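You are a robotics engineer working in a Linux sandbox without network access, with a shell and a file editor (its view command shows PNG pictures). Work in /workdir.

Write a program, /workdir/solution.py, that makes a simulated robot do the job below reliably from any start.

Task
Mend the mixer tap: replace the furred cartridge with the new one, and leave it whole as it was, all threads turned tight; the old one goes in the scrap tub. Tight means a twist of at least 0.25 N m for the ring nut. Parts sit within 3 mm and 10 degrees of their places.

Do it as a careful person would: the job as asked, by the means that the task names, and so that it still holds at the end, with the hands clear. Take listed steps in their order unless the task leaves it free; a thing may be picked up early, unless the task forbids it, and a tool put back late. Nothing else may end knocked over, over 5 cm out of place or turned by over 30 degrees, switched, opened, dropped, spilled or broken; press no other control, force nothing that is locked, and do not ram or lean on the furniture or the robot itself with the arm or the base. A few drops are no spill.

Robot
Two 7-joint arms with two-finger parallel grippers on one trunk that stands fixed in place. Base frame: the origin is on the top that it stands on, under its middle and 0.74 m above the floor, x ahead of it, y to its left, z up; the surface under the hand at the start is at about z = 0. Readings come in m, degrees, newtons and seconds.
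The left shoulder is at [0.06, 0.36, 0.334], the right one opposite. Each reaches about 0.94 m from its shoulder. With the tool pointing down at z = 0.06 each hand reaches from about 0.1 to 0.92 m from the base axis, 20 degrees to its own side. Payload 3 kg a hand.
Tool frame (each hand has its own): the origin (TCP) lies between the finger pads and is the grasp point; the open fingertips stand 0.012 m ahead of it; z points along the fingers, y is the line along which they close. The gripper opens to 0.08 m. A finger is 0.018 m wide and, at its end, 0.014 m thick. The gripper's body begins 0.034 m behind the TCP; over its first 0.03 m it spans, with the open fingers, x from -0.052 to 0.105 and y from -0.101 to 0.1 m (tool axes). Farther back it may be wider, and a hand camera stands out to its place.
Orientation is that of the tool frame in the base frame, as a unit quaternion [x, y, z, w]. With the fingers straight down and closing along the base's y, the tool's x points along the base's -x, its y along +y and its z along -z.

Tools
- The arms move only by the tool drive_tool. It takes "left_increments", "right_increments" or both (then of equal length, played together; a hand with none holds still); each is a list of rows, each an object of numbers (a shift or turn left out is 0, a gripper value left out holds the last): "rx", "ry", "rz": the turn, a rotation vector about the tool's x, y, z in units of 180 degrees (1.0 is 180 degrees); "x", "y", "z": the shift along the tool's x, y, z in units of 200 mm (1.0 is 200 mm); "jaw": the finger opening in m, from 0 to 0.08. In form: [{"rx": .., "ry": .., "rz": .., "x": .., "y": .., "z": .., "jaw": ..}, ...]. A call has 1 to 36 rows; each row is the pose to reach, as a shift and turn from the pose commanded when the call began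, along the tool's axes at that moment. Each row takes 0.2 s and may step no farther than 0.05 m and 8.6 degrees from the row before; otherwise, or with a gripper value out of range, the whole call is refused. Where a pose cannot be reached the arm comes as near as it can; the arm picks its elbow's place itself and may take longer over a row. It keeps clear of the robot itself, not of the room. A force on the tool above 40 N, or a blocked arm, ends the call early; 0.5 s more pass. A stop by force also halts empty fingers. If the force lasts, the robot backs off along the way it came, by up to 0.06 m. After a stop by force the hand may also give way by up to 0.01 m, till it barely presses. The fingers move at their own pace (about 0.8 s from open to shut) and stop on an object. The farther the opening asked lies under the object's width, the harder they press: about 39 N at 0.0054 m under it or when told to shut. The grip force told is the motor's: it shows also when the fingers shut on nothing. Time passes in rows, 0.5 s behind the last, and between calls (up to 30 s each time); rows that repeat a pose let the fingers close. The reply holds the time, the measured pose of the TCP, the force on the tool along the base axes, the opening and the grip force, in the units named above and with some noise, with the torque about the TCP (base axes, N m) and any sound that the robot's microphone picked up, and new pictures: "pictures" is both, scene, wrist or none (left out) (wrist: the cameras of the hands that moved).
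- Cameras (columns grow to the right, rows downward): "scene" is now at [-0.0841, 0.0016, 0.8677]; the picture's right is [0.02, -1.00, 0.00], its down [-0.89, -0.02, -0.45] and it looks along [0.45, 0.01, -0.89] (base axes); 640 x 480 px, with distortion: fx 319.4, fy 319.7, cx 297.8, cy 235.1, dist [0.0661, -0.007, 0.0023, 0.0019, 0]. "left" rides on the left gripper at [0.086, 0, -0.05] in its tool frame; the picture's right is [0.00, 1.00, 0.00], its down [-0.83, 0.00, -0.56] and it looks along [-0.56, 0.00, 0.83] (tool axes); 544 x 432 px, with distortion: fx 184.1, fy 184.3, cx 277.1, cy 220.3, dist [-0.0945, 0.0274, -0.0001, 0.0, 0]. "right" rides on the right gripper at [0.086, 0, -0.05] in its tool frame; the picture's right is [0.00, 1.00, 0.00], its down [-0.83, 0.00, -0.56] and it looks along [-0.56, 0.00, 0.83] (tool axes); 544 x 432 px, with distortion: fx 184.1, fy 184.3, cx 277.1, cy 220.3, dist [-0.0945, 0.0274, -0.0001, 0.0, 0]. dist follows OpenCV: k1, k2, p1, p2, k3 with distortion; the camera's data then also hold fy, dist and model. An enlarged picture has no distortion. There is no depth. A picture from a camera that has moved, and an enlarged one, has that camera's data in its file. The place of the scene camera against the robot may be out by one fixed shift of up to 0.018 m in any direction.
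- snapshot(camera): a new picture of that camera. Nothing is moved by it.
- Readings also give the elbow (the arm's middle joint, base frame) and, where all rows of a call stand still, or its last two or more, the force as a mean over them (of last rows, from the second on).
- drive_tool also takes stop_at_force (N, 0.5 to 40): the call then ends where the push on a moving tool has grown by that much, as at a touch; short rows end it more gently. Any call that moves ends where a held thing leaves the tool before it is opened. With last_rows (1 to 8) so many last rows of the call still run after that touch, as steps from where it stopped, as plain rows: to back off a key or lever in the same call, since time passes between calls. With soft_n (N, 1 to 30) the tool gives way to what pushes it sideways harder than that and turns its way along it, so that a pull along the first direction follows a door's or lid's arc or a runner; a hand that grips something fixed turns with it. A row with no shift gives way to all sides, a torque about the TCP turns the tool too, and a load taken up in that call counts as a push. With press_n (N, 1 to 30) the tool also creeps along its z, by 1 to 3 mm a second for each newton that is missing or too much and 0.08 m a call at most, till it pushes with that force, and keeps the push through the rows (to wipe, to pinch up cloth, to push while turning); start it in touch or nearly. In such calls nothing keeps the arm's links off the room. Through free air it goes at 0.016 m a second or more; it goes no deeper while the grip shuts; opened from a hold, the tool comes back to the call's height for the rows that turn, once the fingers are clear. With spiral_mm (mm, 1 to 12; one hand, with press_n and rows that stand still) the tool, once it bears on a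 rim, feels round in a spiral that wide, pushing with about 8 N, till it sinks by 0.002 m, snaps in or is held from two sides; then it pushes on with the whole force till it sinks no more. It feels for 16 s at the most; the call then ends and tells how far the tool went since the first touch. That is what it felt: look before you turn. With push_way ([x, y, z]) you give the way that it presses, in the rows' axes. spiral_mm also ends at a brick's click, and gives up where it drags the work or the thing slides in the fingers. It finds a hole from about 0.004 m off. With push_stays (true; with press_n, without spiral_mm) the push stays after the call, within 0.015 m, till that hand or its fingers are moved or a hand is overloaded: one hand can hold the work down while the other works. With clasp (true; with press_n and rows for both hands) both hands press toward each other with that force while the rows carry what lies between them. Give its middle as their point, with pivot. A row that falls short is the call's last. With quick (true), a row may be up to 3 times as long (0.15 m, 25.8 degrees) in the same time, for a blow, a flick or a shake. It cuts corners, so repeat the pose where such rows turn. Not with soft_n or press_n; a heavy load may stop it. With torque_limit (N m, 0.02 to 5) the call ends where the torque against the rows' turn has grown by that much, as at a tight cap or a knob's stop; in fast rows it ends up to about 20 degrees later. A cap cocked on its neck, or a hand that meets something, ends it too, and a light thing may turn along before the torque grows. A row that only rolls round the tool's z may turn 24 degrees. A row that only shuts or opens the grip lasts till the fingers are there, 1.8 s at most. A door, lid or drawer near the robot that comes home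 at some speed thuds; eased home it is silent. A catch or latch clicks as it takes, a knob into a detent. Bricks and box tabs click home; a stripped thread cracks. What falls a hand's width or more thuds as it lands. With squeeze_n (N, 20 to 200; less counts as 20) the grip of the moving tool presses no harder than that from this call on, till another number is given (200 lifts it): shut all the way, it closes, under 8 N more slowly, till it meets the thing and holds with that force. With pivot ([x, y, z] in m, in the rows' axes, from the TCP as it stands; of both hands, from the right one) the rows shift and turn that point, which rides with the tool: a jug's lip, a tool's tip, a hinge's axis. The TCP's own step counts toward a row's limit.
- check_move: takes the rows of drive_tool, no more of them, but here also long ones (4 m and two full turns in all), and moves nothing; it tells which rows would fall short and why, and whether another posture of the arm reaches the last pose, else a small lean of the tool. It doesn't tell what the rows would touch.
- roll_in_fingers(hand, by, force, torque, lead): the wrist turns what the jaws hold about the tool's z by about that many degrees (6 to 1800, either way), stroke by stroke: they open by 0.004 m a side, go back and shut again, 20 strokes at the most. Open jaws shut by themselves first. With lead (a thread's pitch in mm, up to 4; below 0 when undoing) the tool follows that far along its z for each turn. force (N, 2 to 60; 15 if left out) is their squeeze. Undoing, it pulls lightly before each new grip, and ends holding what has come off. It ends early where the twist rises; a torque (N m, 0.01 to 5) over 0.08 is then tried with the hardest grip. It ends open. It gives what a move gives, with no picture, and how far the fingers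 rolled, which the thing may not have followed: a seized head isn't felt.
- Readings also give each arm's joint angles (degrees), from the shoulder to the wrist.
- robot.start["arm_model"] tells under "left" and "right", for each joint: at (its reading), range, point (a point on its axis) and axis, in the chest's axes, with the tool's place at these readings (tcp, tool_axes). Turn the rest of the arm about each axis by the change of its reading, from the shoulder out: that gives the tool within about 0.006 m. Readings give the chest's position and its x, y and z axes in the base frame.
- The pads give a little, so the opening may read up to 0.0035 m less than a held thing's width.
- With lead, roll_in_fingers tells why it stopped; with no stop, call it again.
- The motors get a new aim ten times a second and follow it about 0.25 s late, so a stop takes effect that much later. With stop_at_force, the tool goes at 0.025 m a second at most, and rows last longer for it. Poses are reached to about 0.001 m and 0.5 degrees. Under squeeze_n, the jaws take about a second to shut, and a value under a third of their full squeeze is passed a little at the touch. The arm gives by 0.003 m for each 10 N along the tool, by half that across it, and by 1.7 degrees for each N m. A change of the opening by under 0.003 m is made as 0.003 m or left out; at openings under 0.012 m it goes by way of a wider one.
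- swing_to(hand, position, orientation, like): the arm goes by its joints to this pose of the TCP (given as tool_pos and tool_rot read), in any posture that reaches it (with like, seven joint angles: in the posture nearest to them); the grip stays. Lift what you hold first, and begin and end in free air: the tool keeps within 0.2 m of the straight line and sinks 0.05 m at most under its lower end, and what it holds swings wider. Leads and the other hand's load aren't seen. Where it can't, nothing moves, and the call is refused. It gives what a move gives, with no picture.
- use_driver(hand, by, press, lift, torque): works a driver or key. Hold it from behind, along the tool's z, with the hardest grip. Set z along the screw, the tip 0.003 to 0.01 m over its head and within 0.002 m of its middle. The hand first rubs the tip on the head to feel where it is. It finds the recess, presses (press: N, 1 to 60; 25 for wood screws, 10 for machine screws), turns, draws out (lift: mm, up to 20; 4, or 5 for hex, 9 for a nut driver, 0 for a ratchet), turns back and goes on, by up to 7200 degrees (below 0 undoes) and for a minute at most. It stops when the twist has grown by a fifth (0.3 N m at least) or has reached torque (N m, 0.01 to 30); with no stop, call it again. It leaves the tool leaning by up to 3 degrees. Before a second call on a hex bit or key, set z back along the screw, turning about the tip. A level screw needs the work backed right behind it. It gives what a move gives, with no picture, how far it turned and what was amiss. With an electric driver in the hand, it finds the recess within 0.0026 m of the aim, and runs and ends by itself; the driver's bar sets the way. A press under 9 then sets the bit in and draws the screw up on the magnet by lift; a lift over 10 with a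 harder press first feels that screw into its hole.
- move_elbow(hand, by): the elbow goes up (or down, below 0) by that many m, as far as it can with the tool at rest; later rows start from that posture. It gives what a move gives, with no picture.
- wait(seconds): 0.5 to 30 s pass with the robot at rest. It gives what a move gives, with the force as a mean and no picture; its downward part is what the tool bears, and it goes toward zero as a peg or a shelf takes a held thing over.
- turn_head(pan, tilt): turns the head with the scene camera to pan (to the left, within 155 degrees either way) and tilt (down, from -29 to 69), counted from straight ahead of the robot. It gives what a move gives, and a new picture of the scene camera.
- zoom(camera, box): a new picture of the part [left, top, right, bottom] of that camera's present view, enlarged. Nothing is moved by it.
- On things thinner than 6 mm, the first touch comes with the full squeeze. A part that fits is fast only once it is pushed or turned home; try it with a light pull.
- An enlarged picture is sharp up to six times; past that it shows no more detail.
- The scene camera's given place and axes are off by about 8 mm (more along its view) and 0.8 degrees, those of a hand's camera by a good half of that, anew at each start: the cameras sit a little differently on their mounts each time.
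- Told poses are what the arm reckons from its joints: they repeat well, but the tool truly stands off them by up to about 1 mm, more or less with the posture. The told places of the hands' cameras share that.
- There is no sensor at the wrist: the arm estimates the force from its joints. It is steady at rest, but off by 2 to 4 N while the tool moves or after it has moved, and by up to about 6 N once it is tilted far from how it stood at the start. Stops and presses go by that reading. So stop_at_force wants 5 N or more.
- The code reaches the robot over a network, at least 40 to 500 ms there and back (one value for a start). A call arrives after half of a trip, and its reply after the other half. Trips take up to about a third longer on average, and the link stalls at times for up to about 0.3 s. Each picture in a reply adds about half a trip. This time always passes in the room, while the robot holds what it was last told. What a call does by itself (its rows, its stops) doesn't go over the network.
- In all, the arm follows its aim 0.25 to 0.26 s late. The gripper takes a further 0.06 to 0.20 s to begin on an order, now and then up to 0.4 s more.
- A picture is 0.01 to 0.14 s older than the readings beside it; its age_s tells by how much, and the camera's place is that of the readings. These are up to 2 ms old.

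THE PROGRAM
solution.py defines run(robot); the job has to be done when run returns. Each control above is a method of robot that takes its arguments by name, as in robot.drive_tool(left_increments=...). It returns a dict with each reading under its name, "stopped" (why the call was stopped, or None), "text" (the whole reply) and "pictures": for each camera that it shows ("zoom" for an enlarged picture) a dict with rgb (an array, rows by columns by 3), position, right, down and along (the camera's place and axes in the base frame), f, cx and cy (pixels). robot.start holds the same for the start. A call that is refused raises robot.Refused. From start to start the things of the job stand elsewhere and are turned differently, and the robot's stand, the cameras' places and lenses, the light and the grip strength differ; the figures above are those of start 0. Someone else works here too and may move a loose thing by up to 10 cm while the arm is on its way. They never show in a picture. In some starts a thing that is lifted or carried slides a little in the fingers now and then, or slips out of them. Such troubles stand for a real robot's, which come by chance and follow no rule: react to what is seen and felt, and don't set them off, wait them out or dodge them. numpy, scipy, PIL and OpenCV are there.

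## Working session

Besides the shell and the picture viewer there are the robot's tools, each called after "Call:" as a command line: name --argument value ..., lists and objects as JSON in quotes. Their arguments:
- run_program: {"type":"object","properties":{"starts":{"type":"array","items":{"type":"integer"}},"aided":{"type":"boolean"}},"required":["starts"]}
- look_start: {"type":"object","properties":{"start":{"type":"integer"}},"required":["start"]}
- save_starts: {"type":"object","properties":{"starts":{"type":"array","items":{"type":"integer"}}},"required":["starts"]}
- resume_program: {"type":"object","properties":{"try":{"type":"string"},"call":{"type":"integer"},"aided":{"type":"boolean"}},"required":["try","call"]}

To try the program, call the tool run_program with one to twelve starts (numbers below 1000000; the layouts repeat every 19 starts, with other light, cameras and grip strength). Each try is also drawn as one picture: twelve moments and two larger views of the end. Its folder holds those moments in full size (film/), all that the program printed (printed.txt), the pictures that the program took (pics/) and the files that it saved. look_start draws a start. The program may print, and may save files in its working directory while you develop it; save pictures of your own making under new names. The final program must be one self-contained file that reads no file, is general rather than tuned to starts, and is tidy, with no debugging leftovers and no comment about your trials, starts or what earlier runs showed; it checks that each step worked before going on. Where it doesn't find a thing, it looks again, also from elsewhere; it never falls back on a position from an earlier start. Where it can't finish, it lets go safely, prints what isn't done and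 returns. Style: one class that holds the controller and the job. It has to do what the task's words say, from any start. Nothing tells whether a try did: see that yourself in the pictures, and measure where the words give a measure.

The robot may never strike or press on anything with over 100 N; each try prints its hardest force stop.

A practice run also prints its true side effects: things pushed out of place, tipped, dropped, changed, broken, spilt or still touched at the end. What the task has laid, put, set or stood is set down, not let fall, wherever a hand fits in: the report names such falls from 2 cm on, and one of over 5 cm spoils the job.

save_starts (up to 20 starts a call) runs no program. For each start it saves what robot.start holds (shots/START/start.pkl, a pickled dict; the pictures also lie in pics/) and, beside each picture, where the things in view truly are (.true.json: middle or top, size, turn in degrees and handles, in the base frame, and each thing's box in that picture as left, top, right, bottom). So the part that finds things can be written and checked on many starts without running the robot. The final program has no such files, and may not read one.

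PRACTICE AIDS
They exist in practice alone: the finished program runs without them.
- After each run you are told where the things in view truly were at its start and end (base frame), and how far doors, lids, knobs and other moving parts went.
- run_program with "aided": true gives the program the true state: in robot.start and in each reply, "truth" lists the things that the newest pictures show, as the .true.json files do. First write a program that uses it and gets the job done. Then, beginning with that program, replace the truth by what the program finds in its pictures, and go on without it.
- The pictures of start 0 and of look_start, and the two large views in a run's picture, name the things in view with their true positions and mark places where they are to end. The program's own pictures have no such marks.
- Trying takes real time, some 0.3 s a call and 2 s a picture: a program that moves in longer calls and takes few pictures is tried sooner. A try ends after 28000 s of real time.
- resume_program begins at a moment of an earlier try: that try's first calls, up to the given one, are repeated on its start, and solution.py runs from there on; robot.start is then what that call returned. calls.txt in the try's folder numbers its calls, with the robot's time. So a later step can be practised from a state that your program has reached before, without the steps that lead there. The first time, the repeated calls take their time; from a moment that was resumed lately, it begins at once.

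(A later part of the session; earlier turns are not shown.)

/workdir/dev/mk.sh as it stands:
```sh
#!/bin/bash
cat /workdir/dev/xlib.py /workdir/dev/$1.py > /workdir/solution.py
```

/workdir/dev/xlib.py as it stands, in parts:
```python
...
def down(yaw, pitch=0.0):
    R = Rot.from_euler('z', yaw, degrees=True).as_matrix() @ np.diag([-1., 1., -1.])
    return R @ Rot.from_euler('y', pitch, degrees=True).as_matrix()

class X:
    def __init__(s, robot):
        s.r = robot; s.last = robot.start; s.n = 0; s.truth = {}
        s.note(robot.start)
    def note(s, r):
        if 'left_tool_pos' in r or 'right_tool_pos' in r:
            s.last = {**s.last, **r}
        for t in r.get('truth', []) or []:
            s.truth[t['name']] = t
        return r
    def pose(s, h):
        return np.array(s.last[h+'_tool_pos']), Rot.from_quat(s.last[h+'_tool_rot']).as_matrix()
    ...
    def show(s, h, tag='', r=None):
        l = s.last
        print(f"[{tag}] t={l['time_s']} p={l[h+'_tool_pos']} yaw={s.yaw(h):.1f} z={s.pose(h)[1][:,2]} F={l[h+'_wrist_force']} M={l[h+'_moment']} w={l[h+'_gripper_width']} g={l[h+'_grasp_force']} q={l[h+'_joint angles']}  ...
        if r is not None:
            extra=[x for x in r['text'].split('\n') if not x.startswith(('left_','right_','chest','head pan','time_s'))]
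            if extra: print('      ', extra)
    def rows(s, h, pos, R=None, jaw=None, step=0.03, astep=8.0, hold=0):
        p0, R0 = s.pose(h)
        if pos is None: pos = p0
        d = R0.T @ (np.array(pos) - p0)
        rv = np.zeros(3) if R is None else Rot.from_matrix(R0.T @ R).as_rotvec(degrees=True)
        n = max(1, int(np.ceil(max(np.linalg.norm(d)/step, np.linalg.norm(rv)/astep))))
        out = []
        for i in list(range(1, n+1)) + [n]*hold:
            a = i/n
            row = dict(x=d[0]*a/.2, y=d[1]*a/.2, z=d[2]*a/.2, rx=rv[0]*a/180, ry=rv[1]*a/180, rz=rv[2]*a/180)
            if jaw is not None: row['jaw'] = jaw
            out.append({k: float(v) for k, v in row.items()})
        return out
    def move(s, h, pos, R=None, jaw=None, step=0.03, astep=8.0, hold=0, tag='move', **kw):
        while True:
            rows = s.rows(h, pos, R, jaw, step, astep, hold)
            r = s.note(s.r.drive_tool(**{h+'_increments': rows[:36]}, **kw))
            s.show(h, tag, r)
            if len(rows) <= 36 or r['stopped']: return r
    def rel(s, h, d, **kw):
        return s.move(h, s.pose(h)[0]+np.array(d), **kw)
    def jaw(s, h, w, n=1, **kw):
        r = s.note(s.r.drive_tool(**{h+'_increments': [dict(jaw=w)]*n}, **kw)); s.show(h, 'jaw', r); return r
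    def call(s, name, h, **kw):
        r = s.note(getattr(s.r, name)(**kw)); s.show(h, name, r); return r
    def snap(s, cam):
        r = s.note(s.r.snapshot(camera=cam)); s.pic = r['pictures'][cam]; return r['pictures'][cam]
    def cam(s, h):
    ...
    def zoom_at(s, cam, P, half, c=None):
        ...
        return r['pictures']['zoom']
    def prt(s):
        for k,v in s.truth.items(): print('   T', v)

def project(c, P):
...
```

```bash
cd /workdir; cat > dev/mont.py <<'EOF'
import sys, glob, numpy as np
from PIL import Image, ImageDraw
def mont(files, out, cols=3, w=640, h=480):
    rows=(len(files)+cols-1)//cols
    M=Image.new('RGB',(cols*w,rows*h))
    for i,f in enumerate(files):
        im=Image.open(f).convert('RGB'); im.thumbnail((w,h))
        d=ImageDraw.Draw(im); d.text((3,3),f.split('/')[-1],fill=(255,0,255))
        M.paste(im,((i%cols)*w,(i//cols)*h))
    M.save(out)
if __name__=='__main__':
    run=glob.glob(f'/workdir/runs/{sys.argv[1]}*')[0]
    fs=sorted(glob.glob(run+'/pics/*.png'))
    fs=[f for f in fs if not f.split('/')[-1].startswith('000')]
    a=int(sys.argv[2]) if len(sys.argv)>2 else 0
    b=int(sys.argv[3]) if len(sys.argv)>3 else 999
    cols=int(sys.argv[4]) if len(sys.argv)>4 else 3
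    sc=float(sys.argv[5]) if len(sys.argv)>5 else 1
    fs=[f for f in fs if a<=int(f.split('/')[-1].split('_')[0])<=b]
    print([f.split('/')[-1] for f in fs])
    mont(fs,'/tmp/m.png',cols,int(640*sc),int(480*sc))
EOF
python3 dev/mont.py 003; cat runs/003*/pics/002*.json; ls -la runs/003*/
```

```text
['006_right.png', '007_zoom.png', '008_scene.png', '010_right.png', '011_zoom.png', '012_scene.png']
total 932
drwxr-xr-x 4 agent agent   4096 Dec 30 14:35 .
drwxr-xr-x 4 agent agent   4096 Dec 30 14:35 ..
-rw-r--r-- 1 agent agent    195 Jan  1  1970 calls.txt
drwxr-xr-x 2 agent agent   4096 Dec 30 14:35 film
-rw-r--r-- 1 agent agent 918131 Jan  1  1970 film.png
drwxr-xr-x 2 agent agent   4096 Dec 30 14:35 pics
-rw-r--r-- 1 agent agent   1863 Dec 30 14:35 printed.txt
-rw-r--r-- 1 agent agent   4584 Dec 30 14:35 solution.pycat: 'runs/003*/pics/002*.json': No such file or directory
```

View /tmp/m.png

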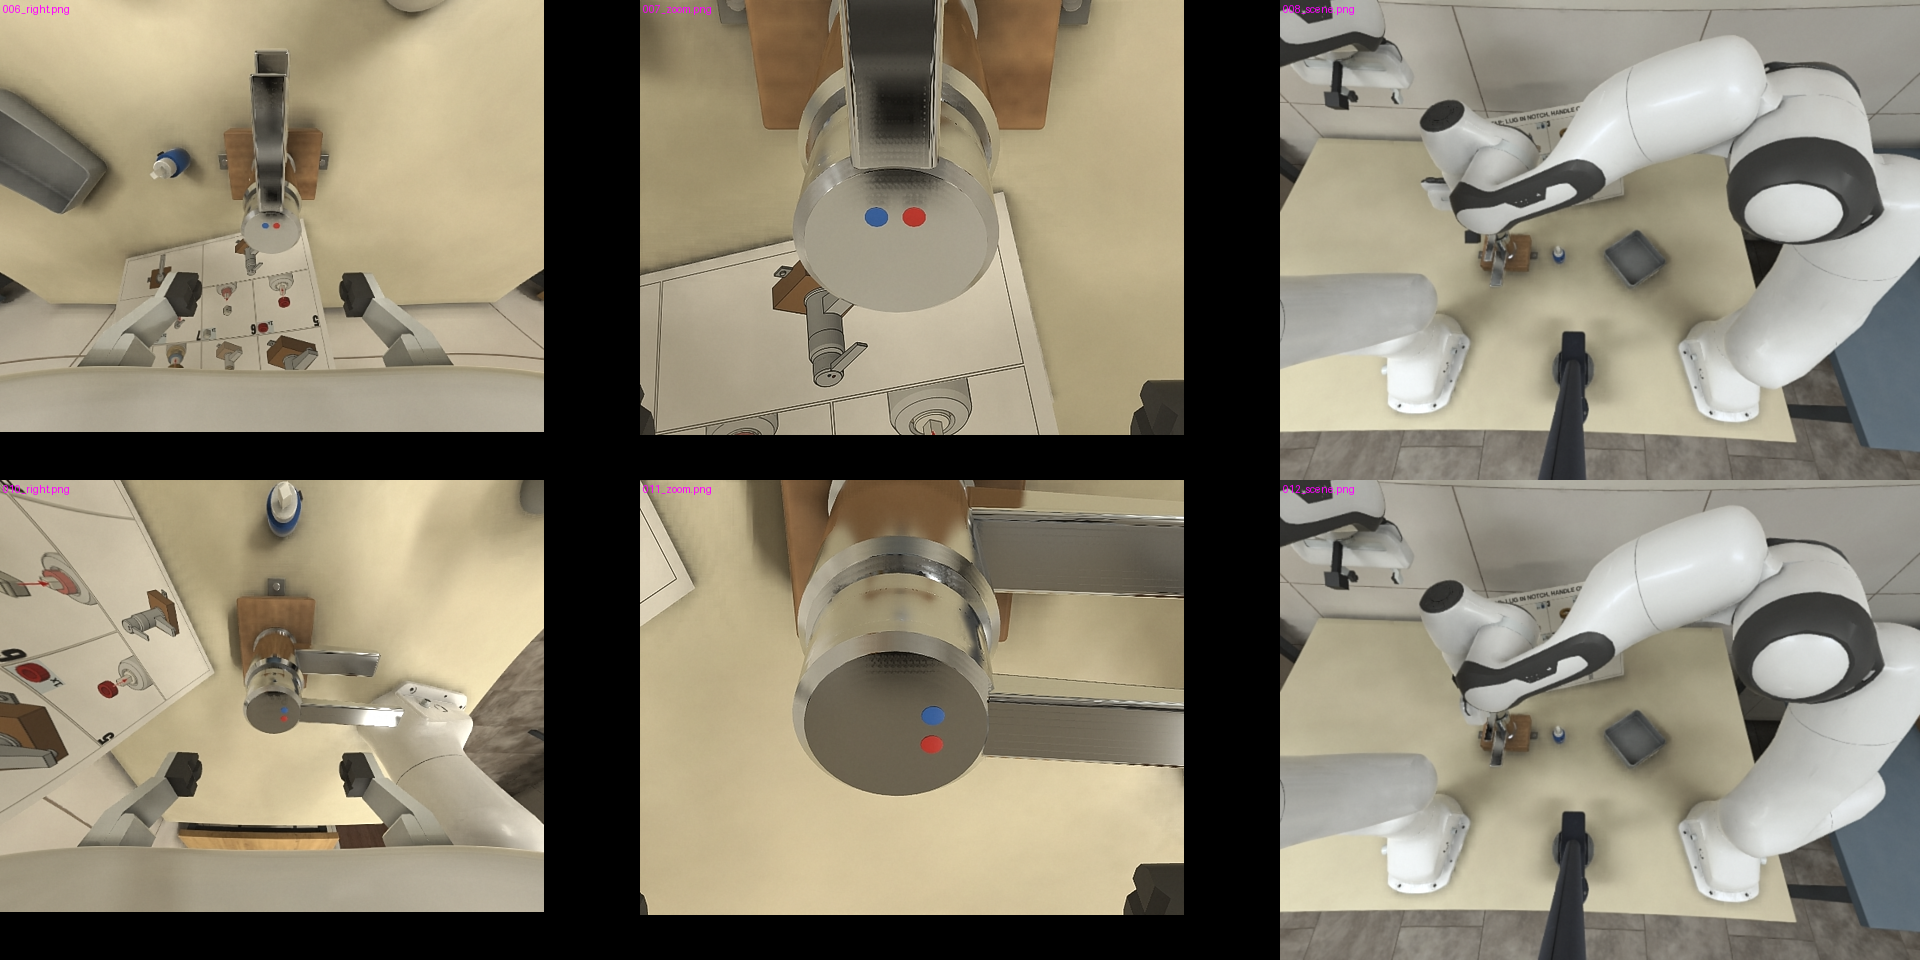

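```bash
cd /workdir; cat > dev/e2.py <<'EOF'
def run(robot):
    x = X(robot); h='right'
    T = np.array([.305,.2,0])
    x.move(h, T+[0,0,.24], down(0), hold=3)
    x.move(h, T+[0,0,.24], down(0), hold=3)
    x.call('wait',h,seconds=1)
    x.move(h, T+[0,0,.176], down(0), hold=3)
    x.move(h, T+[0,0,.176], down(0), hold=3)
    x.jaw(h, 0.0, n=3)
    x.snap(h)
    for i in range(6):
        x.rel(h, [0,0,.003], step=.001, hold=2)
    x.move(h, T+[0,0,.26], down(0), step=.01, hold=2)
    x.snap(h); x.zoom_at(h, T+[0,0,.16], 0.04)
    x.prt()
    x.move(h, [0.30,0.0,.26], down(0))
    x.scene = x.snap('scene')
    x.zoom_at('scene', T+[0,0,.15], 0.04)
    x.prt()
EOF
dev/mk.sh e2; cat runs/003*/calls.txt
```

```text
1 0.1 s check_move
2 2.8 s drive_tool
3 6.0 s drive_tool
4 7.3 s drive_tool
5 7.4 s snapshot
6 7.7 s zoom
7 7.9 s snapshot
8 11.0 s drive_tool
9 11.2 s snapshot
10 11.4 s zoom
11 11.7 s snapshot
```

Call:
resume_program --try "003_start0" --call 4 --aided true

```text
start 0: the program ran to its end; ended at 34 s after 19 calls; force stops 0; side effects: mx lever is still touched; picture: runs/004_start0/film.png
truly, at the start (base frame, m): new cartridge middle [0.297, 0.049, 0.04], turned -61.0 degrees; dome cover middle [0.305, 0.2, 0.135], turned -90.0 degrees; mixer handle middle [0.268, 0.2, 0.174], turned -90.0 degrees; scrap tub top [0.294, -0.166, 0.004], turned -54.0 degrees; leaflet middle [0.561, 0.079, 0.133], turned -74.0 degrees
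truly, at the end (base frame, m): new cartridge middle [0.297, 0.049, 0.04], turned -61.0 degrees; hot stop ring middle [0.305, 0.2, 0.158], turned -90.0 degrees; stem adapter middle [0.305, 0.2, 0.171], turned -90.0 degrees; ring nut middle [0.305, 0.2, 0.134], turned -90.0 degrees; dome cover middle [0.305, 0.2, 0.135], turned -90.0 degrees; mixer handle middle [0.262, 0.0, 0.257], turned -90.0 degrees; furred cartridge middle [0.303, 0.2, 0.134], turned -90.0 degrees; scrap tub top [0.294, -0.166, 0.004], turned -54.0 degrees; scrap tub middle [0.294, -0.166, 0.02], turned -54.0 degrees; leaflet middle [0.561, 0.079, 0.133], turned -74.0 degrees
002  0.    -1.   ] F=[0.3, 0.2, -0.8] M=[0.0, -0.04, -0.1] w=0.046 g=39.3 q=[35.4, 17.5, 33.4, 109.9, -11.6, 55.9, 73.9] stop=None
       ["right joints allow a turn about the tool's z of: [50.0, -310.0]"]
   T {'name': 'new cartridge', 'centre': [0.297, 0.049, 0.04], 'size': [0.035, 0.037, 0.079], 'yaw': -61.0, 'tilt': 0, 'foot_top_z': [0.0, 0.079]}
   T {'name': 'dome cover', 'centre': [0.305, 0.2, 0.135], 'size': [0.056, 0.056, 0.034], 'yaw': -90.0, 'tilt': 0, 'foot_top_z': [0.118, 0.152]}
   T {'name': 'mixer handle', 'centre': [0.268, 0.199, 0.257], 'size': [0.046, 0.119, 0.036], 'yaw': -90.0, 'tilt': 0, 'foot_top_z': [0.239, 0.276]}
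   T {'name': 'scrap tub', 'centre': [0.294, -0.166, 0.02], 'size': [0.13, 0.13, 0.04], 'yaw': -54.0, 'tilt': 0, 'foot_top_z': [0.0, 0.04]}
   T {'name': 'leaflet', 'centre': [0.561, 0.079, 0.133], 'size': [0.42, 0.193, 0.265], 'yaw': -74.0, 'tilt': 0, 'foot_top_z': [0.0, 0.265]}
[move] t=33.3 p=[0.2995, -0.0001, 0.2596] yaw=-0.3 z=[ 0.004 -0.    -1.   ] F=[0.0, -0.5, 0.2] M=[0.05, 0.04, -0.07] w=0.046 g=39.0 q=[28.0, -16.0, 28.4, 145.7, 9.8, 48.8, 49.2] stop=None
       ["right joints allow a turn about the tool's z of: [100.0, -270.0]"]
   T {'name': 'new cartridge', 'centre': [0.297, 0.049, 0.04], 'size': [0.035, 0.037, 0.079], 'yaw': -61.0, 'tilt': 0, 'foot_top_z': [0.0, 0.079]}
   T {'name': 'dome cover', 'centre': [0.305, 0.2, 0.135], 'size': [0.056, 0.056, 0.034], 'yaw': -90.0, 'tilt': 0, 'foot_top_z': [0.118, 0.152]}
   T {'name': 'mixer handle', 'centre': [0.262, 0.0, 0.257], 'size': [0.046, 0.119, 0.036], 'yaw': -90.0, 'tilt': 1, 'foot_top_z': [0.238, 0.275]}
   T {'name': 'scrap tub', 'centre': [0.294, -0.166, 0.02], 'size': [0.13, 0.13, 0.04], 'yaw': -54.0, 'tilt': 0, 'foot_top_z': [0.0, 0.04]}
   T {'name': 'leaflet', 'centre': [0.561, 0.079, 0.133], 'size': [0.42, 0.193, 0.265], 'yaw': -74.0, 'tilt': 0, 'foot_top_z': [0.0, 0.265]}
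   T {'name': 'hot stop ring', 'centre': [0.305, 0.2, 0.158], 'size': [0.025, 0.024, 0.01], 'yaw': -90.0, 'tilt': 0, 'foot_top_z': [0.153, 0.163]}
   T {'name': 'stem adapter', 'centre': [0.305, 0.2, 0.171], 'size': [0.015, 0.015, 0.016], 'yaw': -90.0, 'tilt': 0, 'foot_top_z': [0.163, 0.179]}
   T {'name': 'ring nut', 'centre': [0.305, 0.2, 0.134], 'size': [0.049, 0.049, 0.014], 'yaw': -90.0, 'tilt': 0, 'foot_top_z': [0.127, 0.141]}
   T {'name': 'furred cartridge', 'centre': [0.303, 0.2, 0.134], 'size': [0.035, 0.037, 0.079], 'yaw': -90.0, 'tilt': 0, 'foot_top_z': [0.095, 0.174]}
```

```bash
cd /workdir; sed -i 's/extra=\[x for x in r\[.text.\].split(.\\n.) if not x.startswith((/extra=[x for x in r["text"].split("\\n") if not x.startswith(("right joints allow","left joints allow",/' dev/xlib.py; grep -v "joints allow" runs/004*/printed.txt | grep -v "^   T"; python3 dev/mont.py 004 0 999 3
```

```text
[move] t=8.7 p=[0.3053, 0.1995, 0.2403] yaw=0.3 z=[ 0.006  0.004 -1.   ] F=[1.1, -1.0, 0.5] M=[0.16, 0.11, -0.18] w=0.08 g=0.0 q=[35.2, 19.1, 33.5, 111.1, -13.2, 53.3, 74.7] stop=None
[move] t=10.2 p=[0.3054, 0.1997, 0.2402] yaw=-0.1 z=[-0.004 -0.006 -1.   ] F=[1.2, -1.1, 0.6] M=[0.07, 0.19, -0.21] w=0.08 g=0.1 q=[35.3, 19.4, 33.4, 110.4, -13.0, 54.3, 75.0] stop=None
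[wait] t=11.8 p=[0.3054, 0.1997, 0.2402] yaw=-0.1 z=[-0.004 -0.006 -1.   ] F=[1.2, -1.0, 0.8] M=[0.05, 0.19, -0.22] w=0.08 g=0.0 q=[35.3, 19.4, 33.4, 110.4, -13.0, 54.3, 75.0] stop=None
[move] t=13.7 p=[0.305, 0.2001, 0.1758] yaw=-0.1 z=[ 0.004  0.002 -1.   ] F=[1.4, -0.6, -1.0] M=[0.15, 0.08, -0.01] w=0.08 g=0.0 q=[37.5, 25.1, 30.6, 113.0, -17.6, 46.3, 78.2] stop=None
[move] t=15.1 p=[0.3048, 0.2003, 0.1759] yaw=-0.1 z=[-0.006  0.002 -1.   ] F=[1.6, -0.1, -0.3] M=[0.04, 0.02, 0.0] w=0.08 g=0.1 q=[37.2, 25.2, 30.8, 112.8, -17.1, 46.5, 77.7] stop=None
[jaw] t=16.8 p=[0.3048, 0.1998, 0.1759] yaw=-0.2 z=[-0.006  0.    -1.   ] F=[0.4, -4.3, 0.5] M=[0.09, -0.01, 0.01] w=0.0458 g=38.9 q=[37.3, 25.2, 30.8, 112.8, -17.1, 46.7, 77.7] stop=None
[move] t=18.9 p=[0.3048, 0.1998, 0.1759] yaw=-0.2 z=[-0.006  0.    -1.   ] F=[1.6, -3.1, -7.1] M=[0.14, 0.0, 0.02] w=0.0458 g=39.1 q=[37.3, 25.2, 30.8, 112.8, -17.1, 46.7, 77.7] stop=None
[move] t=20.7 p=[0.3053, 0.2009, 0.1833] yaw=-0.1 z=[-0.002  0.    -1.   ] F=[0.8, -5.3, -1.8] M=[0.11, 0.09, -0.18] w=0.0458 g=38.9 q=[37.2, 24.6, 31.0, 112.4, -16.7, 47.5, 77.5] stop=None
[move] t=22.6 p=[0.305, 0.2007, 0.1848] yaw=-0.1 z=[-0.006 -0.002 -1.   ] F=[0.7, -1.2, -1.4] M=[0.15, 0.0, -0.2] w=0.0458 g=38.8 q=[37.1, 24.4, 31.1, 112.4, -16.5, 47.7, 77.3] stop=None
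[move] t=24.4 p=[0.305, 0.2007, 0.1877] yaw=-0.1 z=[-0.006 -0.002 -1.   ] F=[1.1, -0.5, -2.4] M=[0.13, 0.03, -0.17] w=0.0458 g=39.0 q=[37.0, 24.1, 31.2, 112.4, -16.3, 48.0, 77.2] stop=None
[move] t=26.4 p=[0.3049, 0.2008, 0.1907] yaw=-0.1 z=[-0.006 -0.002 -1.   ] F=[0.4, -1.0, -1.1] M=[0.11, -0.05, -0.31] w=0.0458 g=39.6 q=[36.9, 23.8, 31.4, 112.3, -16.0, 48.4, 77.0] stop=None
[move] t=28.3 p=[0.3049, 0.2007, 0.1941] yaw=-0.1 z=[-0.006 -0.002 -1.   ] F=[1.5, -0.9, -1.4] M=[0.19, 0.14, -0.21] w=0.0458 g=39.0 q=[36.8, 23.5, 31.5, 112.2, -15.8, 48.7, 76.9] stop=None
[move] t=30.7 p=[0.3049, 0.1995, 0.2596] yaw=0.3 z=[ 0.002  0.    -1.   ] F=[0.3, 0.2, -0.8] M=[0.0, -0.04, -0.1] w=0.046 g=39.3 q=[35.4, 17.5, 33.4, 109.9, -11.6, 55.9, 73.9] stop=None
[move] t=33.3 p=[0.2995, -0.0001, 0.2596] yaw=-0.3 z=[ 0.004 -0.    -1.   ] F=[0.0, -0.5, 0.2] M=[0.05, 0.04, -0.07] w=0.046 g=39.0 q=[28.0, -16.0, 28.4, 145.7, 9.8, 48.8, 49.2] stop=None
['013_right.png', '024_right.png', '025_zoom.png', '027_scene.png', '028_zoom.png']
```

View /tmp/m.png

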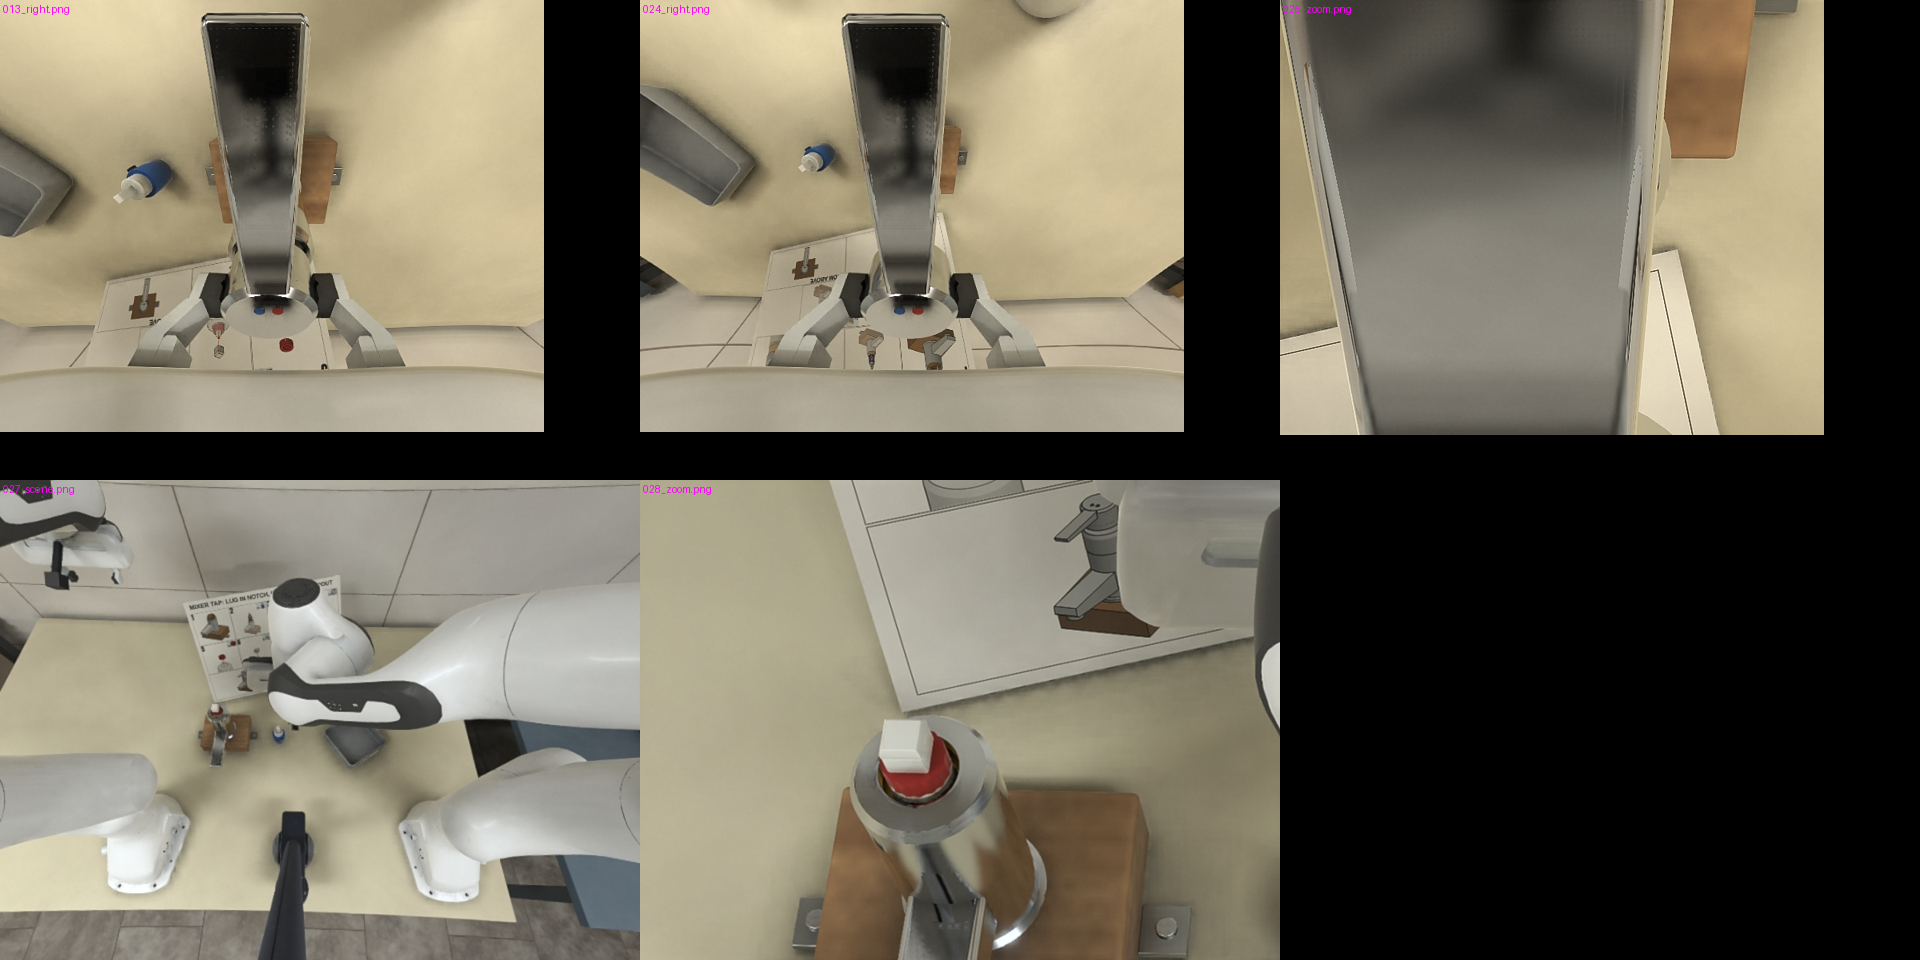

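```bash
cd /workdir; cat > dev/e3.py <<'EOF'
def run(robot):
    x = X(robot); h='right'
    cp, cR = x.pose(h)
    def go(pos, R, step=0.03, hold=0, astep=8):
        nonlocal cp, cR
        d = cR.T@(np.array(pos)-cp); rv = Rot.from_matrix(cR.T@R).as_rotvec(degrees=True)
        n = max(1, int(np.ceil(max(np.linalg.norm(d)/step, np.linalg.norm(rv)/astep))))
        rows=[dict(zip('x y z rx ry rz'.split(), map(float, np.r_[d/.2, rv/180]*min(i/n,1)))) for i in range(1,n+1+hold)]
        x.note(robot.drive_tool(right_increments=rows)); cp, cR = np.array(pos), R
        p, Rm = x.pose(h)
        print(np.array(pos), n, 'err mm', ((p-cp)*1000).round(1), 'deg', Rot.from_matrix(Rm@cR.T).as_rotvec(degrees=True).round(2), x.last[h+'_wrist_force'], x.last[h+'_joint angles'])
    go([.35,-.15,.42], down(0)); go([.35,-.15,.42], down(0), hold=3)
    T=np.array([.305,.2,0])
    go(T+[0,0,.33], down(0)); go(T+[0,0,.33], down(0), hold=3)
    for z in (.30,.27,.25,.24,.23,.225): go(T+[0,0,z], down(0), step=.01)
    for i in range(10): go(T+[0.0002*i,0,.225], down(0))
    for i in range(10): go(T+[0.002,0.0002*i,.225], down(0))
    for i in range(10): go(T+[0.002-0.0003*i,0.002-0.0003*i,.225], down(0))
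    for i in range(8): go(T+[0,0,.225-0.001*i], down(0))
    for a in (10,20,45,90,45,0,-20,0): go(T+[0,0,.24], down(a))
EOF
dev/mk.sh e3
```

```text
(no output)
```

Call:
run_program --starts '[0]' --aided true

```text
start 0: the program ran to its end; ended at 60 s after 56 calls; force stops 0; side effects: none; picture: runs/005_start0/film.png
truly, at the start (base frame, m): new cartridge middle [0.297, 0.049, 0.04], turned -61.0 degrees; dome cover middle [0.305, 0.2, 0.135], turned -90.0 degrees; mixer handle middle [0.268, 0.2, 0.174], turned -90.0 degrees; scrap tub top [0.294, -0.166, 0.004], turned -54.0 degrees; leaflet middle [0.561, 0.079, 0.133], turned -74.0 degrees
truly, at the end (base frame, m): new cartridge middle [0.297, 0.049, 0.04], turned -61.0 degrees; dome cover middle [0.305, 0.2, 0.135], turned -90.0 degrees; mixer handle middle [0.268, 0.2, 0.174], turned -90.0 degrees; scrap tub top [0.294, -0.166, 0.004], turned -54.0 degrees; leaflet middle [0.561, 0.079, 0.133], turned -74.0 degrees; scrap tub middle [0.294, -0.166, 0.02], turned -54.0 degrees
2.8, 111.3, -13.9, 52.0, 75.5]
[0.3049 0.1999 0.225 ] 1 err mm [-0.2 -0.6 -0.1] deg [0.11 0.11 0.  ] [1.9, -0.3, 0.8] [35.7, 20.4, 32.8, 111.6, -13.8, 51.8, 75.5]
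[0.3046 0.1996 0.225 ] 1 err mm [ 0.1 -0.3 -0.2] deg [0.   0.11 0.  ] [1.9, -0.3, 0.7] [35.7, 20.4, 32.8, 111.6, -13.8, 51.8, 75.5]
[0.3043 0.1993 0.225 ] 1 err mm [ 0.4  0.  -0.2] deg [0.   0.11 0.  ] [2.0, -0.3, 0.6] [35.7, 20.4, 32.8, 111.6, -13.8, 51.8, 75.5]
[0.305 0.2   0.225] 1 err mm [-0.3 -0.7 -0.2] deg [0.   0.11 0.  ] [1.9, -0.3, 0.6] [35.7, 20.4, 32.8, 111.6, -13.8, 51.8, 75.5]
[0.305 0.2   0.224] 1 err mm [-0.2 -0.7 -0.5] deg [0.   0.11 0.  ] [2.0, -0.4, 1.4] [35.7, 20.5, 32.8, 111.6, -13.9, 51.7, 75.6]
[0.305 0.2   0.223] 1 err mm [-0.2 -0.6 -0.5] deg [0.   0.11 0.  ] [1.5, -0.1, 1.7] [35.8, 20.6, 32.7, 111.7, -14.0, 51.6, 75.6]
[0.305 0.2   0.222] 1 err mm [-0.2 -0.9 -0.3] deg [0.   0.11 0.  ] [1.5, 0.3, 2.3] [35.8, 20.7, 32.7, 111.7, -14.0, 51.5, 75.7]
[0.305 0.2   0.221] 1 err mm [-0.2 -0.7 -0.4] deg [0.   0.11 0.  ] [1.4, 0.3, 2.1] [35.8, 20.8, 32.7, 111.8, -14.1, 51.4, 75.7]
[0.305 0.2   0.22 ] 1 err mm [ 0.  -0.5 -0.2] deg [0.   0.11 0.  ] [0.6, 0.7, 2.2] [35.9, 20.9, 32.6, 111.8, -14.2, 51.3, 75.8]
[0.305 0.2   0.219] 1 err mm [-0.3 -0.7 -0.5] deg [0.   0.11 0.  ] [0.6, 0.3, 2.5] [35.9, 21.0, 32.6, 111.8, -14.2, 51.1, 75.8]
[0.305 0.2   0.218] 1 err mm [-0.2 -0.5 -0.4] deg [0.   0.11 0.  ] [1.0, 0.6, 2.7] [35.9, 21.1, 32.5, 111.9, -14.3, 51.0, 75.9]
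[0.305 0.2   0.24 ] 2 err mm [ 0.1 -0.6 -0.3] deg [0.1  0.12 0.1 ] [0.8, -0.9, -1.4] [34.0, 19.4, 34.7, 110.9, -13.4, 53.6, 65.1]
[0.305 0.2   0.24 ] 2 err mm [-0.2 -0.4 -0.5] deg [0.11 0.02 0.15] [0.5, -0.5, -1.2] [32.9, 19.8, 36.0, 110.9, -14.2, 53.7, 55.6]
[0.305 0.2   0.24 ] 4 err mm [-0.2 -0.5  0. ] deg [0.11 0.04 0.03] [0.7, 0.0, -0.9] [29.8, 20.5, 39.4, 110.8, -15.9, 54.1, 31.8]
[0.305 0.2   0.24 ] 6 err mm [ 0.  -0.1  0. ] deg [0.   0.   0.32] [-0.5, -0.9, -1.0] [24.1, 22.7, 46.0, 110.5, -19.7, 55.0, -10.9]
[0.305 0.2   0.24 ] 6 err mm [-0.2 -0.2  0. ] deg [ 0.06  0.15 -0.08] [0.6, 1.0, 0.7] [30.7, 20.3, 38.4, 110.8, -15.2, 54.0, 31.5]
[0.305 0.2   0.24 ] 6 err mm [ 0.4 -0.2  0.1] deg [ 0.23  0.11 -0.23] [0.2, -0.6, 0.4] [37.0, 18.8, 31.4, 110.9, -11.9, 53.3, 74.4]
[0.305 0.2   0.24 ] 3 err mm [-0.1 -0.4  0.4] deg [ 0.13  0.09 -0.17] [2.1, -0.2, 0.4] [39.7, 18.3, 28.5, 110.9, -10.6, 53.3, 93.6]
[0.305 0.2   0.24 ] 3 err mm [ 0.  -0.7  0.3] deg [0.23 0.11 0.  ] [1.3, -0.3, -1.5] [37.3, 18.7, 31.1, 111.0, -11.7, 53.3, 74.1]
```

```bash
cd /workdir; cat runs/005*/printed.txt
```

```text
[ 0.35 -0.15  0.42] 10 err mm [ 0.  -0.1 -0.4] deg [ 0.23 -0.11  0.  ] [1.4, 0.0, 0.1] [23.5, -37.5, 9.7, 140.4, 6.2, 76.6, 29.8]
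[ 0.35 -0.15  0.42] 1 err mm [ 0.3  0.  -0.2] deg [0.23 0.11 0.  ] [1.2, -0.1, 0.3] [23.5, -37.3, 9.7, 140.2, 6.2, 76.7, 29.8]
[0.305 0.2   0.33 ] 13 err mm [-0.1 -0.4  0.1] deg [-0.11  0.11  0.  ] [0.6, -1.7, -0.1] [33.7, 13.3, 35.5, 104.4, -8.4, 65.0, 72.0]
[0.305 0.2   0.33 ] 1 err mm [ 0.  -0.4  0.1] deg [0.11 0.11 0.  ] [0.9, -2.0, 0.0] [33.6, 13.2, 35.5, 104.6, -8.3, 64.8, 71.9]
[0.305 0.2   0.3  ] 4 err mm [ 0.2 -0.3 -0.6] deg [0.11 0.11 0.  ] [1.6, -0.4, 0.8] [34.0, 14.9, 34.9, 107.1, -9.6, 60.9, 72.7]
[0.305 0.2   0.27 ] 3 err mm [-0.1 -0.1 -0.2] deg [0.11 0.11 0.  ] [0.3, -0.7, 0.0] [34.6, 16.9, 34.3, 109.2, -11.1, 57.2, 73.8]
[0.305 0.2   0.25 ] 3 err mm [ 0.  -0.2 -0.2] deg [0.   0.11 0.  ] [0.1, -0.6, 0.8] [35.1, 18.5, 33.7, 110.3, -12.3, 54.8, 74.6]
[0.305 0.2   0.24 ] 2 err mm [ 0.4 -0.1 -0.9] deg [0.   0.11 0.  ] [1.3, -0.4, 1.6] [35.3, 19.3, 33.3, 110.8, -12.9, 53.6, 74.9]
[0.305 0.2   0.23 ] 1 err mm [ 0.3  0.  -0.1] deg [0.   0.11 0.  ] [0.9, -0.2, 2.0] [35.6, 20.1, 33.0, 111.2, -13.5, 52.5, 75.4]
[0.305 0.2   0.225] 1 err mm [0.3 0.4 0.3] deg [0.11 0.11 0.  ] [1.2, 0.0, 2.4] [35.7, 20.6, 32.8, 111.3, -13.9, 52.0, 75.6]
[0.305 0.2   0.225] 1 err mm [0.3 0.3 0.3] deg [0.   0.11 0.  ] [1.1, -0.3, 2.3] [35.7, 20.6, 32.8, 111.3, -13.9, 52.0, 75.6]
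[0.3052 0.2    0.225 ] 1 err mm [0.1 0.3 0.3] deg [0.   0.11 0.  ] [1.1, -0.2, 2.4] [35.7, 20.6, 32.8, 111.3, -13.9, 52.0, 75.6]
[0.3054 0.2    0.225 ] 1 err mm [-0.1  0.3  0.3] deg [0.   0.11 0.  ] [1.1, -0.3, 2.6] [35.7, 20.6, 32.8, 111.3, -13.9, 52.0, 75.6]
[0.3056 0.2    0.225 ] 1 err mm [-0.3  0.3  0.3] deg [0.   0.11 0.  ] [1.1, -0.3, 2.4] [35.7, 20.6, 32.8, 111.3, -13.9, 52.0, 75.6]
[0.3058 0.2    0.225 ] 1 err mm [-0.5  0.3  0.3] deg [0.   0.11 0.  ] [1.1, -0.1, 2.4] [35.7, 20.6, 32.8, 111.3, -13.9, 52.0, 75.6]
[0.306 0.2   0.225] 1 err mm [0.4 0.1 0.2] deg [0.   0.11 0.  ] [0.9, -0.1, 2.3] [35.7, 20.6, 32.8, 111.2, -13.9, 52.0, 75.5]
[0.3062 0.2    0.225 ] 1 err mm [0.2 0.1 0.2] deg [0.   0.11 0.  ] [0.9, -0.2, 2.3] [35.7, 20.6, 32.8, 111.2, -13.9, 52.0, 75.5]
[0.3064 0.2    0.225 ] 1 err mm [0.  0.1 0.2] deg [0.   0.11 0.  ] [0.9, -0.1, 2.1] [35.7, 20.6, 32.8, 111.2, -13.9, 52.0, 75.5]
[0.3066 0.2    0.225 ] 1 err mm [-0.2  0.1  0.2] deg [0.   0.11 0.  ] [0.8, -0.3, 2.1] [35.7, 20.6, 32.8, 111.2, -13.9, 52.0, 75.5]
[0.3068 0.2    0.225 ] 1 err mm [-0.4  0.1  0.2] deg [0.   0.11 0.  ] [0.8, -0.2, 2.4] [35.7, 20.6, 32.8, 111.2, -13.9, 52.0, 75.5]
[0.307 0.2   0.225] 1 err mm [0.3 0.4 0.1] deg [0.   0.11 0.  ] [0.4, -0.6, 1.8] [35.7, 20.7, 32.7, 111.1, -13.9, 52.0, 75.4]
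[0.307  0.2002 0.225 ] 1 err mm [0.3 0.1 0.1] deg [0.   0.11 0.  ] [0.2, -0.4, 1.7] [35.7, 20.7, 32.7, 111.1, -13.9, 52.0, 75.4]
[0.307  0.2004 0.225 ] 1 err mm [ 0.3 -0.1  0.1] deg [0.   0.11 0.  ] [0.3, -0.5, 1.9] [35.7, 20.7, 32.7, 111.1, -13.9, 52.0, 75.4]
[0.307  0.2006 0.225 ] 1 err mm [ 0.3 -0.3  0.1] deg [0.   0.11 0.  ] [0.4, -0.4, 1.9] [35.7, 20.7, 32.7, 111.1, -13.9, 52.0, 75.4]
[0.307  0.2008 0.225 ] 1 err mm [ 0.3 -0.5  0.1] deg [0.   0.11 0.  ] [0.2, -0.5, 1.8] [35.7, 20.7, 32.7, 111.1, -13.9, 52.0, 75.4]
[0.307 0.201 0.225] 1 err mm [ 0.3 -0.7  0.1] deg [0.   0.11 0.  ] [0.5, -0.4, 1.8] [35.7, 20.7, 32.7, 111.1, -13.9, 52.0, 75.4]
[0.307  0.2012 0.225 ] 1 err mm [ 0.2 -0.   0.2] deg [0.   0.11 0.  ] [0.5, -0.9, 1.2] [35.8, 20.9, 32.7, 110.9, -14.0, 52.1, 75.5]
[0.307  0.2014 0.225 ] 1 err mm [ 0.3 -0.3  0.3] deg [0.   0.11 0.  ] [0.5, -0.9, 1.2] [35.8, 20.9, 32.7, 110.9, -14.0, 52.1, 75.5]
[0.307  0.2016 0.225 ] 1 err mm [ 0.3 -0.5  0.3] deg [0.   0.11 0.  ] [0.4, -1.0, 1.2] [35.8, 20.9, 32.7, 110.9, -14.0, 52.1, 75.5]
[0.307  0.2018 0.225 ] 1 err mm [ 0.3 -0.7  0.3] deg [0.   0.11 0.  ] [0.4, -1.1, 1.1] [35.8, 20.9, 32.7, 110.9, -14.0, 52.1, 75.5]
[0.307 0.202 0.225] 1 err mm [ 0.3 -0.9  0.3] deg [0.   0.11 0.  ] [0.5, -0.6, 1.1] [35.8, 20.9, 32.7, 110.9, -14.0, 52.1, 75.5]
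[0.3067 0.2017 0.225 ] 1 err mm [-0.4 -0.6  0.3] deg [0.11 0.11 0.  ] [1.0, -0.8, 1.2] [35.8, 20.8, 32.7, 111.0, -14.0, 52.1, 75.6]
[0.3064 0.2014 0.225 ] 1 err mm [ 0.  -0.3  0.3] deg [0.   0.11 0.  ] [1.3, -0.7, 1.2] [35.8, 20.8, 32.7, 111.0, -14.0, 52.1, 75.6]
[0.3061 0.2011 0.225 ] 1 err mm [0.3 0.  0.3] deg [0.   0.11 0.  ] [1.2, -0.7, 1.3] [35.8, 20.8, 32.7, 111.0, -14.0, 52.1, 75.6]
[0.3058 0.2008 0.225 ] 1 err mm [-0.1 -0.3  0.1] deg [0.11 0.11 0.  ] [1.8, -0.6, 0.8] [35.8, 20.6, 32.8, 111.3, -13.9, 51.9, 75.6]
[0.3055 0.2005 0.225 ] 1 err mm [ 0.1  0.  -0.1] deg [0.   0.11 0.  ] [1.4, -1.0, 1.0] [35.8, 20.6, 32.8, 111.3, -13.9, 52.0, 75.5]
[0.3052 0.2002 0.225 ] 1 err mm [ 0.5  0.3 -0.1] deg [0.   0.11 0.  ] [1.5, -1.0, 1.2] [35.8, 20.6, 32.8, 111.3, -13.9, 52.0, 75.5]
[0.3049 0.1999 0.225 ] 1 err mm [-0.2 -0.6 -0.1] deg [0.11 0.11 0.  ] [1.9, -0.3, 0.8] [35.7, 20.4, 32.8, 111.6, -13.8, 51.8, 75.5]
[0.3046 0.1996 0.225 ] 1 err mm [ 0.1 -0.3 -0.2] deg [0.   0.11 0.  ] [1.9, -0.3, 0.7] [35.7, 20.4, 32.8, 111.6, -13.8, 51.8, 75.5]
[0.3043 0.1993 0.225 ] 1 err mm [ 0.4  0.  -0.2] deg [0.   0.11 0.  ] [2.0, -0.3, 0.6] [35.7, 20.4, 32.8, 111.6, -13.8, 51.8, 75.5]
[0.305 0.2   0.225] 1 err mm [-0.3 -0.7 -0.2] deg [0.   0.11 0.  ] [1.9, -0.3, 0.6] [35.7, 20.4, 32.8, 111.6, -13.8, 51.8, 75.5]
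[0.305 0.2   0.224] 1 err mm [-0.2 -0.7 -0.5] deg [0.   0.11 0.  ] [2.0, -0.4, 1.4] [35.7, 20.5, 32.8, 111.6, -13.9, 51.7, 75.6]
[0.305 0.2   0.223] 1 err mm [-0.2 -0.6 -0.5] deg [0.   0.11 0.  ] [1.5, -0.1, 1.7] [35.8, 20.6, 32.7, 111.7, -14.0, 51.6, 75.6]
[0.305 0.2   0.222] 1 err mm [-0.2 -0.9 -0.3] deg [0.   0.11 0.  ] [1.5, 0.3, 2.3] [35.8, 20.7, 32.7, 111.7, -14.0, 51.5, 75.7]
[0.305 0.2   0.221] 1 err mm [-0.2 -0.7 -0.4] deg [0.   0.11 0.  ] [1.4, 0.3, 2.1] [35.8, 20.8, 32.7, 111.8, -14.1, 51.4, 75.7]
[0.305 0.2   0.22 ] 1 err mm [ 0.  -0.5 -0.2] deg [0.   0.11 0.  ] [0.6, 0.7, 2.2] [35.9, 20.9, 32.6, 111.8, -14.2, 51.3, 75.8]
[0.305 0.2   0.219] 1 err mm [-0.3 -0.7 -0.5] deg [0.   0.11 0.  ] [0.6, 0.3, 2.5] [35.9, 21.0, 32.6, 111.8, -14.2, 51.1, 75.8]
[0.305 0.2   0.218] 1 err mm [-0.2 -0.5 -0.4] deg [0.   0.11 0.  ] [1.0, 0.6, 2.7] [35.9, 21.1, 32.5, 111.9, -14.3, 51.0, 75.9]
[0.305 0.2   0.24 ] 2 err mm [ 0.1 -0.6 -0.3] deg [0.1  0.12 0.1 ] [0.8, -0.9, -1.4] [34.0, 19.4, 34.7, 110.9, -13.4, 53.6, 65.1]
[0.305 0.2   0.24 ] 2 err mm [-0.2 -0.4 -0.5] deg [0.11 0.02 0.15] [0.5, -0.5, -1.2] [32.9, 19.8, 36.0, 110.9, -14.2, 53.7, 55.6]
[0.305 0.2   0.24 ] 4 err mm [-0.2 -0.5  0. ] deg [0.11 0.04 0.03] [0.7, 0.0, -0.9] [29.8, 20.5, 39.4, 110.8, -15.9, 54.1, 31.8]
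[0.305 0.2   0.24 ] 6 err mm [ 0.  -0.1  0. ] deg [0.   0.   0.32] [-0.5, -0.9, -1.0] [24.1, 22.7, 46.0, 110.5, -19.7, 55.0, -10.9]
[0.305 0.2   0.24 ] 6 err mm [-0.2 -0.2  0. ] deg [ 0.06  0.15 -0.08] [0.6, 1.0, 0.7] [30.7, 20.3, 38.4, 110.8, -15.2, 54.0, 31.5]
[0.305 0.2   0.24 ] 6 err mm [ 0.4 -0.2  0.1] deg [ 0.23  0.11 -0.23] [0.2, -0.6, 0.4] [37.0, 18.8, 31.4, 110.9, -11.9, 53.3, 74.4]
[0.305 0.2   0.24 ] 3 err mm [-0.1 -0.4  0.4] deg [ 0.13  0.09 -0.17] [2.1, -0.2, 0.4] [39.7, 18.3, 28.5, 110.9, -10.6, 53.3, 93.6]
[0.305 0.2   0.24 ] 3 err mm [ 0.  -0.7  0.3] deg [0.23 0.11 0.  ] [1.3, -0.3, -1.5] [37.3, 18.7, 31.1, 111.0, -11.7, 53.3, 74.1]
```

```bash
cd /workdir; python3 - <<'EOF'
s=open('dev/xlib.py').read()
s=s.replace("""        s.note(robot.start)
""","""        s.note(robot.start)
        s.cmd = {h: s.pose(h) for h in ('left','right')}
""")
a=s.index("    def rows(s"); b=s.index("    def jaw(s")
s=s[:a]+'''    def rows(s, h, pos, R=None, jaw=None, step=0.03, astep=8.0, hold=0):
        p0, R0 = s.cmd[h]
        if pos is None: pos = p0
        d = R0.T @ (np.array(pos) - p0)
        rv = np.zeros(3) if R is None else Rot.from_matrix(R0.T @ R).as_rotvec(degrees=True)
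        n = max(1, int(np.ceil(max(np.linalg.norm(d)/step, np.linalg.norm(rv)/astep)-1e-6)))
        out = []
        for i in list(range(1, n+1)) + [n]*hold:
            a = i/n
            row = dict(x=d[0]*a/.2, y=d[1]*a/.2, z=d[2]*a/.2, rx=rv[0]*a/180, ry=rv[1]*a/180, rz=rv[2]*a/180)
            if jaw is not None: row['jaw'] = jaw
            out.append({k: float(v) for k, v in row.items()})
        return out
    def sync(s, h): s.cmd[h] = s.pose(h)
    def move(s, h, pos, R=None, jaw=None, step=0.03, astep=8.0, hold=0, tag='move', quiet=False, **kw):
        while True:
            rows = s.rows(h, pos, R, jaw, step, astep, hold)
            r = s.note(s.r.drive_tool(**{h+'_increments': rows[:36]}, **kw))
            w = rows[:36][-1]; p0, R0 = s.cmd[h]
            s.cmd[h] = (p0+R0@np.array([w['x'],w['y'],w['z']])*.2, R0@Rot.from_rotvec(np.array([w['rx'],w['ry'],w['rz']])*np.pi).as_matrix())
            if r['stopped'] or 'press_n' in kw or 'soft_n' in kw: s.sync(h)
            if not quiet or r['stopped']: s.show(h, tag, r)
            if len(rows) <= 36 or r['stopped']: return r
    def rel(s, h, d, **kw):
        return s.move(h, s.cmd[h][0]+np.array(d), **kw)
'''+s[b:]
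s=s.replace("r = s.note(getattr(s.r, name)(**kw)); s.show(h, name, r); return r","r = s.note(getattr(s.r, name)(**kw)); s.show(h, name, r)\n        if name != 'wait': s.sync(h)\n        return r")
s=s.replace("""        for k,v in s.truth.items(): print('   T', v)""","""        for k,v in s.truth.items():
            if not names or any(n in k for n in names): print('   T', k, v.get('centre'), v['size'], 'yaw', v['yaw'], 'tilt', v.get('tilt'), v.get('foot_top_z'))""").replace("def prt(s)","def prt(s, *names)")
s=s.replace(""" q={l[h+'_joint angles']}""","")
open('dev/xlib.py','w').write(s)
EOF
cat > dev/e4.py <<'EOF'
def run(robot):
    x = X(robot); h='right'
    T = np.array([.305,.2,0])
    x.move(h, [.35,-.15,.42], down(0), quiet=True)
    x.move(h, T+[0,0,.3], down(0), quiet=True)
    x.move(h, T+[0,0,.176], down(0))
    x.jaw(h, 0.0, n=3)
    x.move(h, T+[0,0,.20], step=.004)
    x.move(h, T+[0,0,.26], quiet=True)
    P = np.array([.40,-.31,0])
    x.move(h, P+[0,0,.26], quiet=True)
    x.move(h, P+[0,0,.03], quiet=True)
    x.move(h, P+[0,0,.015], step=.002, stop_at_force=5)
    x.jaw(h, 0.08)
    x.move(h, P+[0,0,.08], quiet=True)
    x.snap(h); x.prt('handle')
    x.move(h, P+[0,0,.26], quiet=True)
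    x.move(h, T+[0,0,.26], quiet=True)
    x.move(h, T+[0,0,.21])
    x.snap(h); x.zoom_at(h, T+[0,0,.165], 0.025)
    # adapter
    x.move(h, T+[0,0,.179], jaw=.03)
    x.zoom_at(h, T+[0,0,.17], 0.02)
    x.jaw(h, 0.0, n=3)
    x.zoom_at(h, T+[0,0,.17], 0.02)
    for i in range(5): x.rel(h, [0,0,.002], step=.001, hold=2)
    x.move(h, T+[0,0,.215])
    x.snap(h); x.zoom_at(h, T+[0,0,.185], 0.03); x.prt('adapter','ring')
EOF
dev/mk.sh e4
```

```text
(no output)
```

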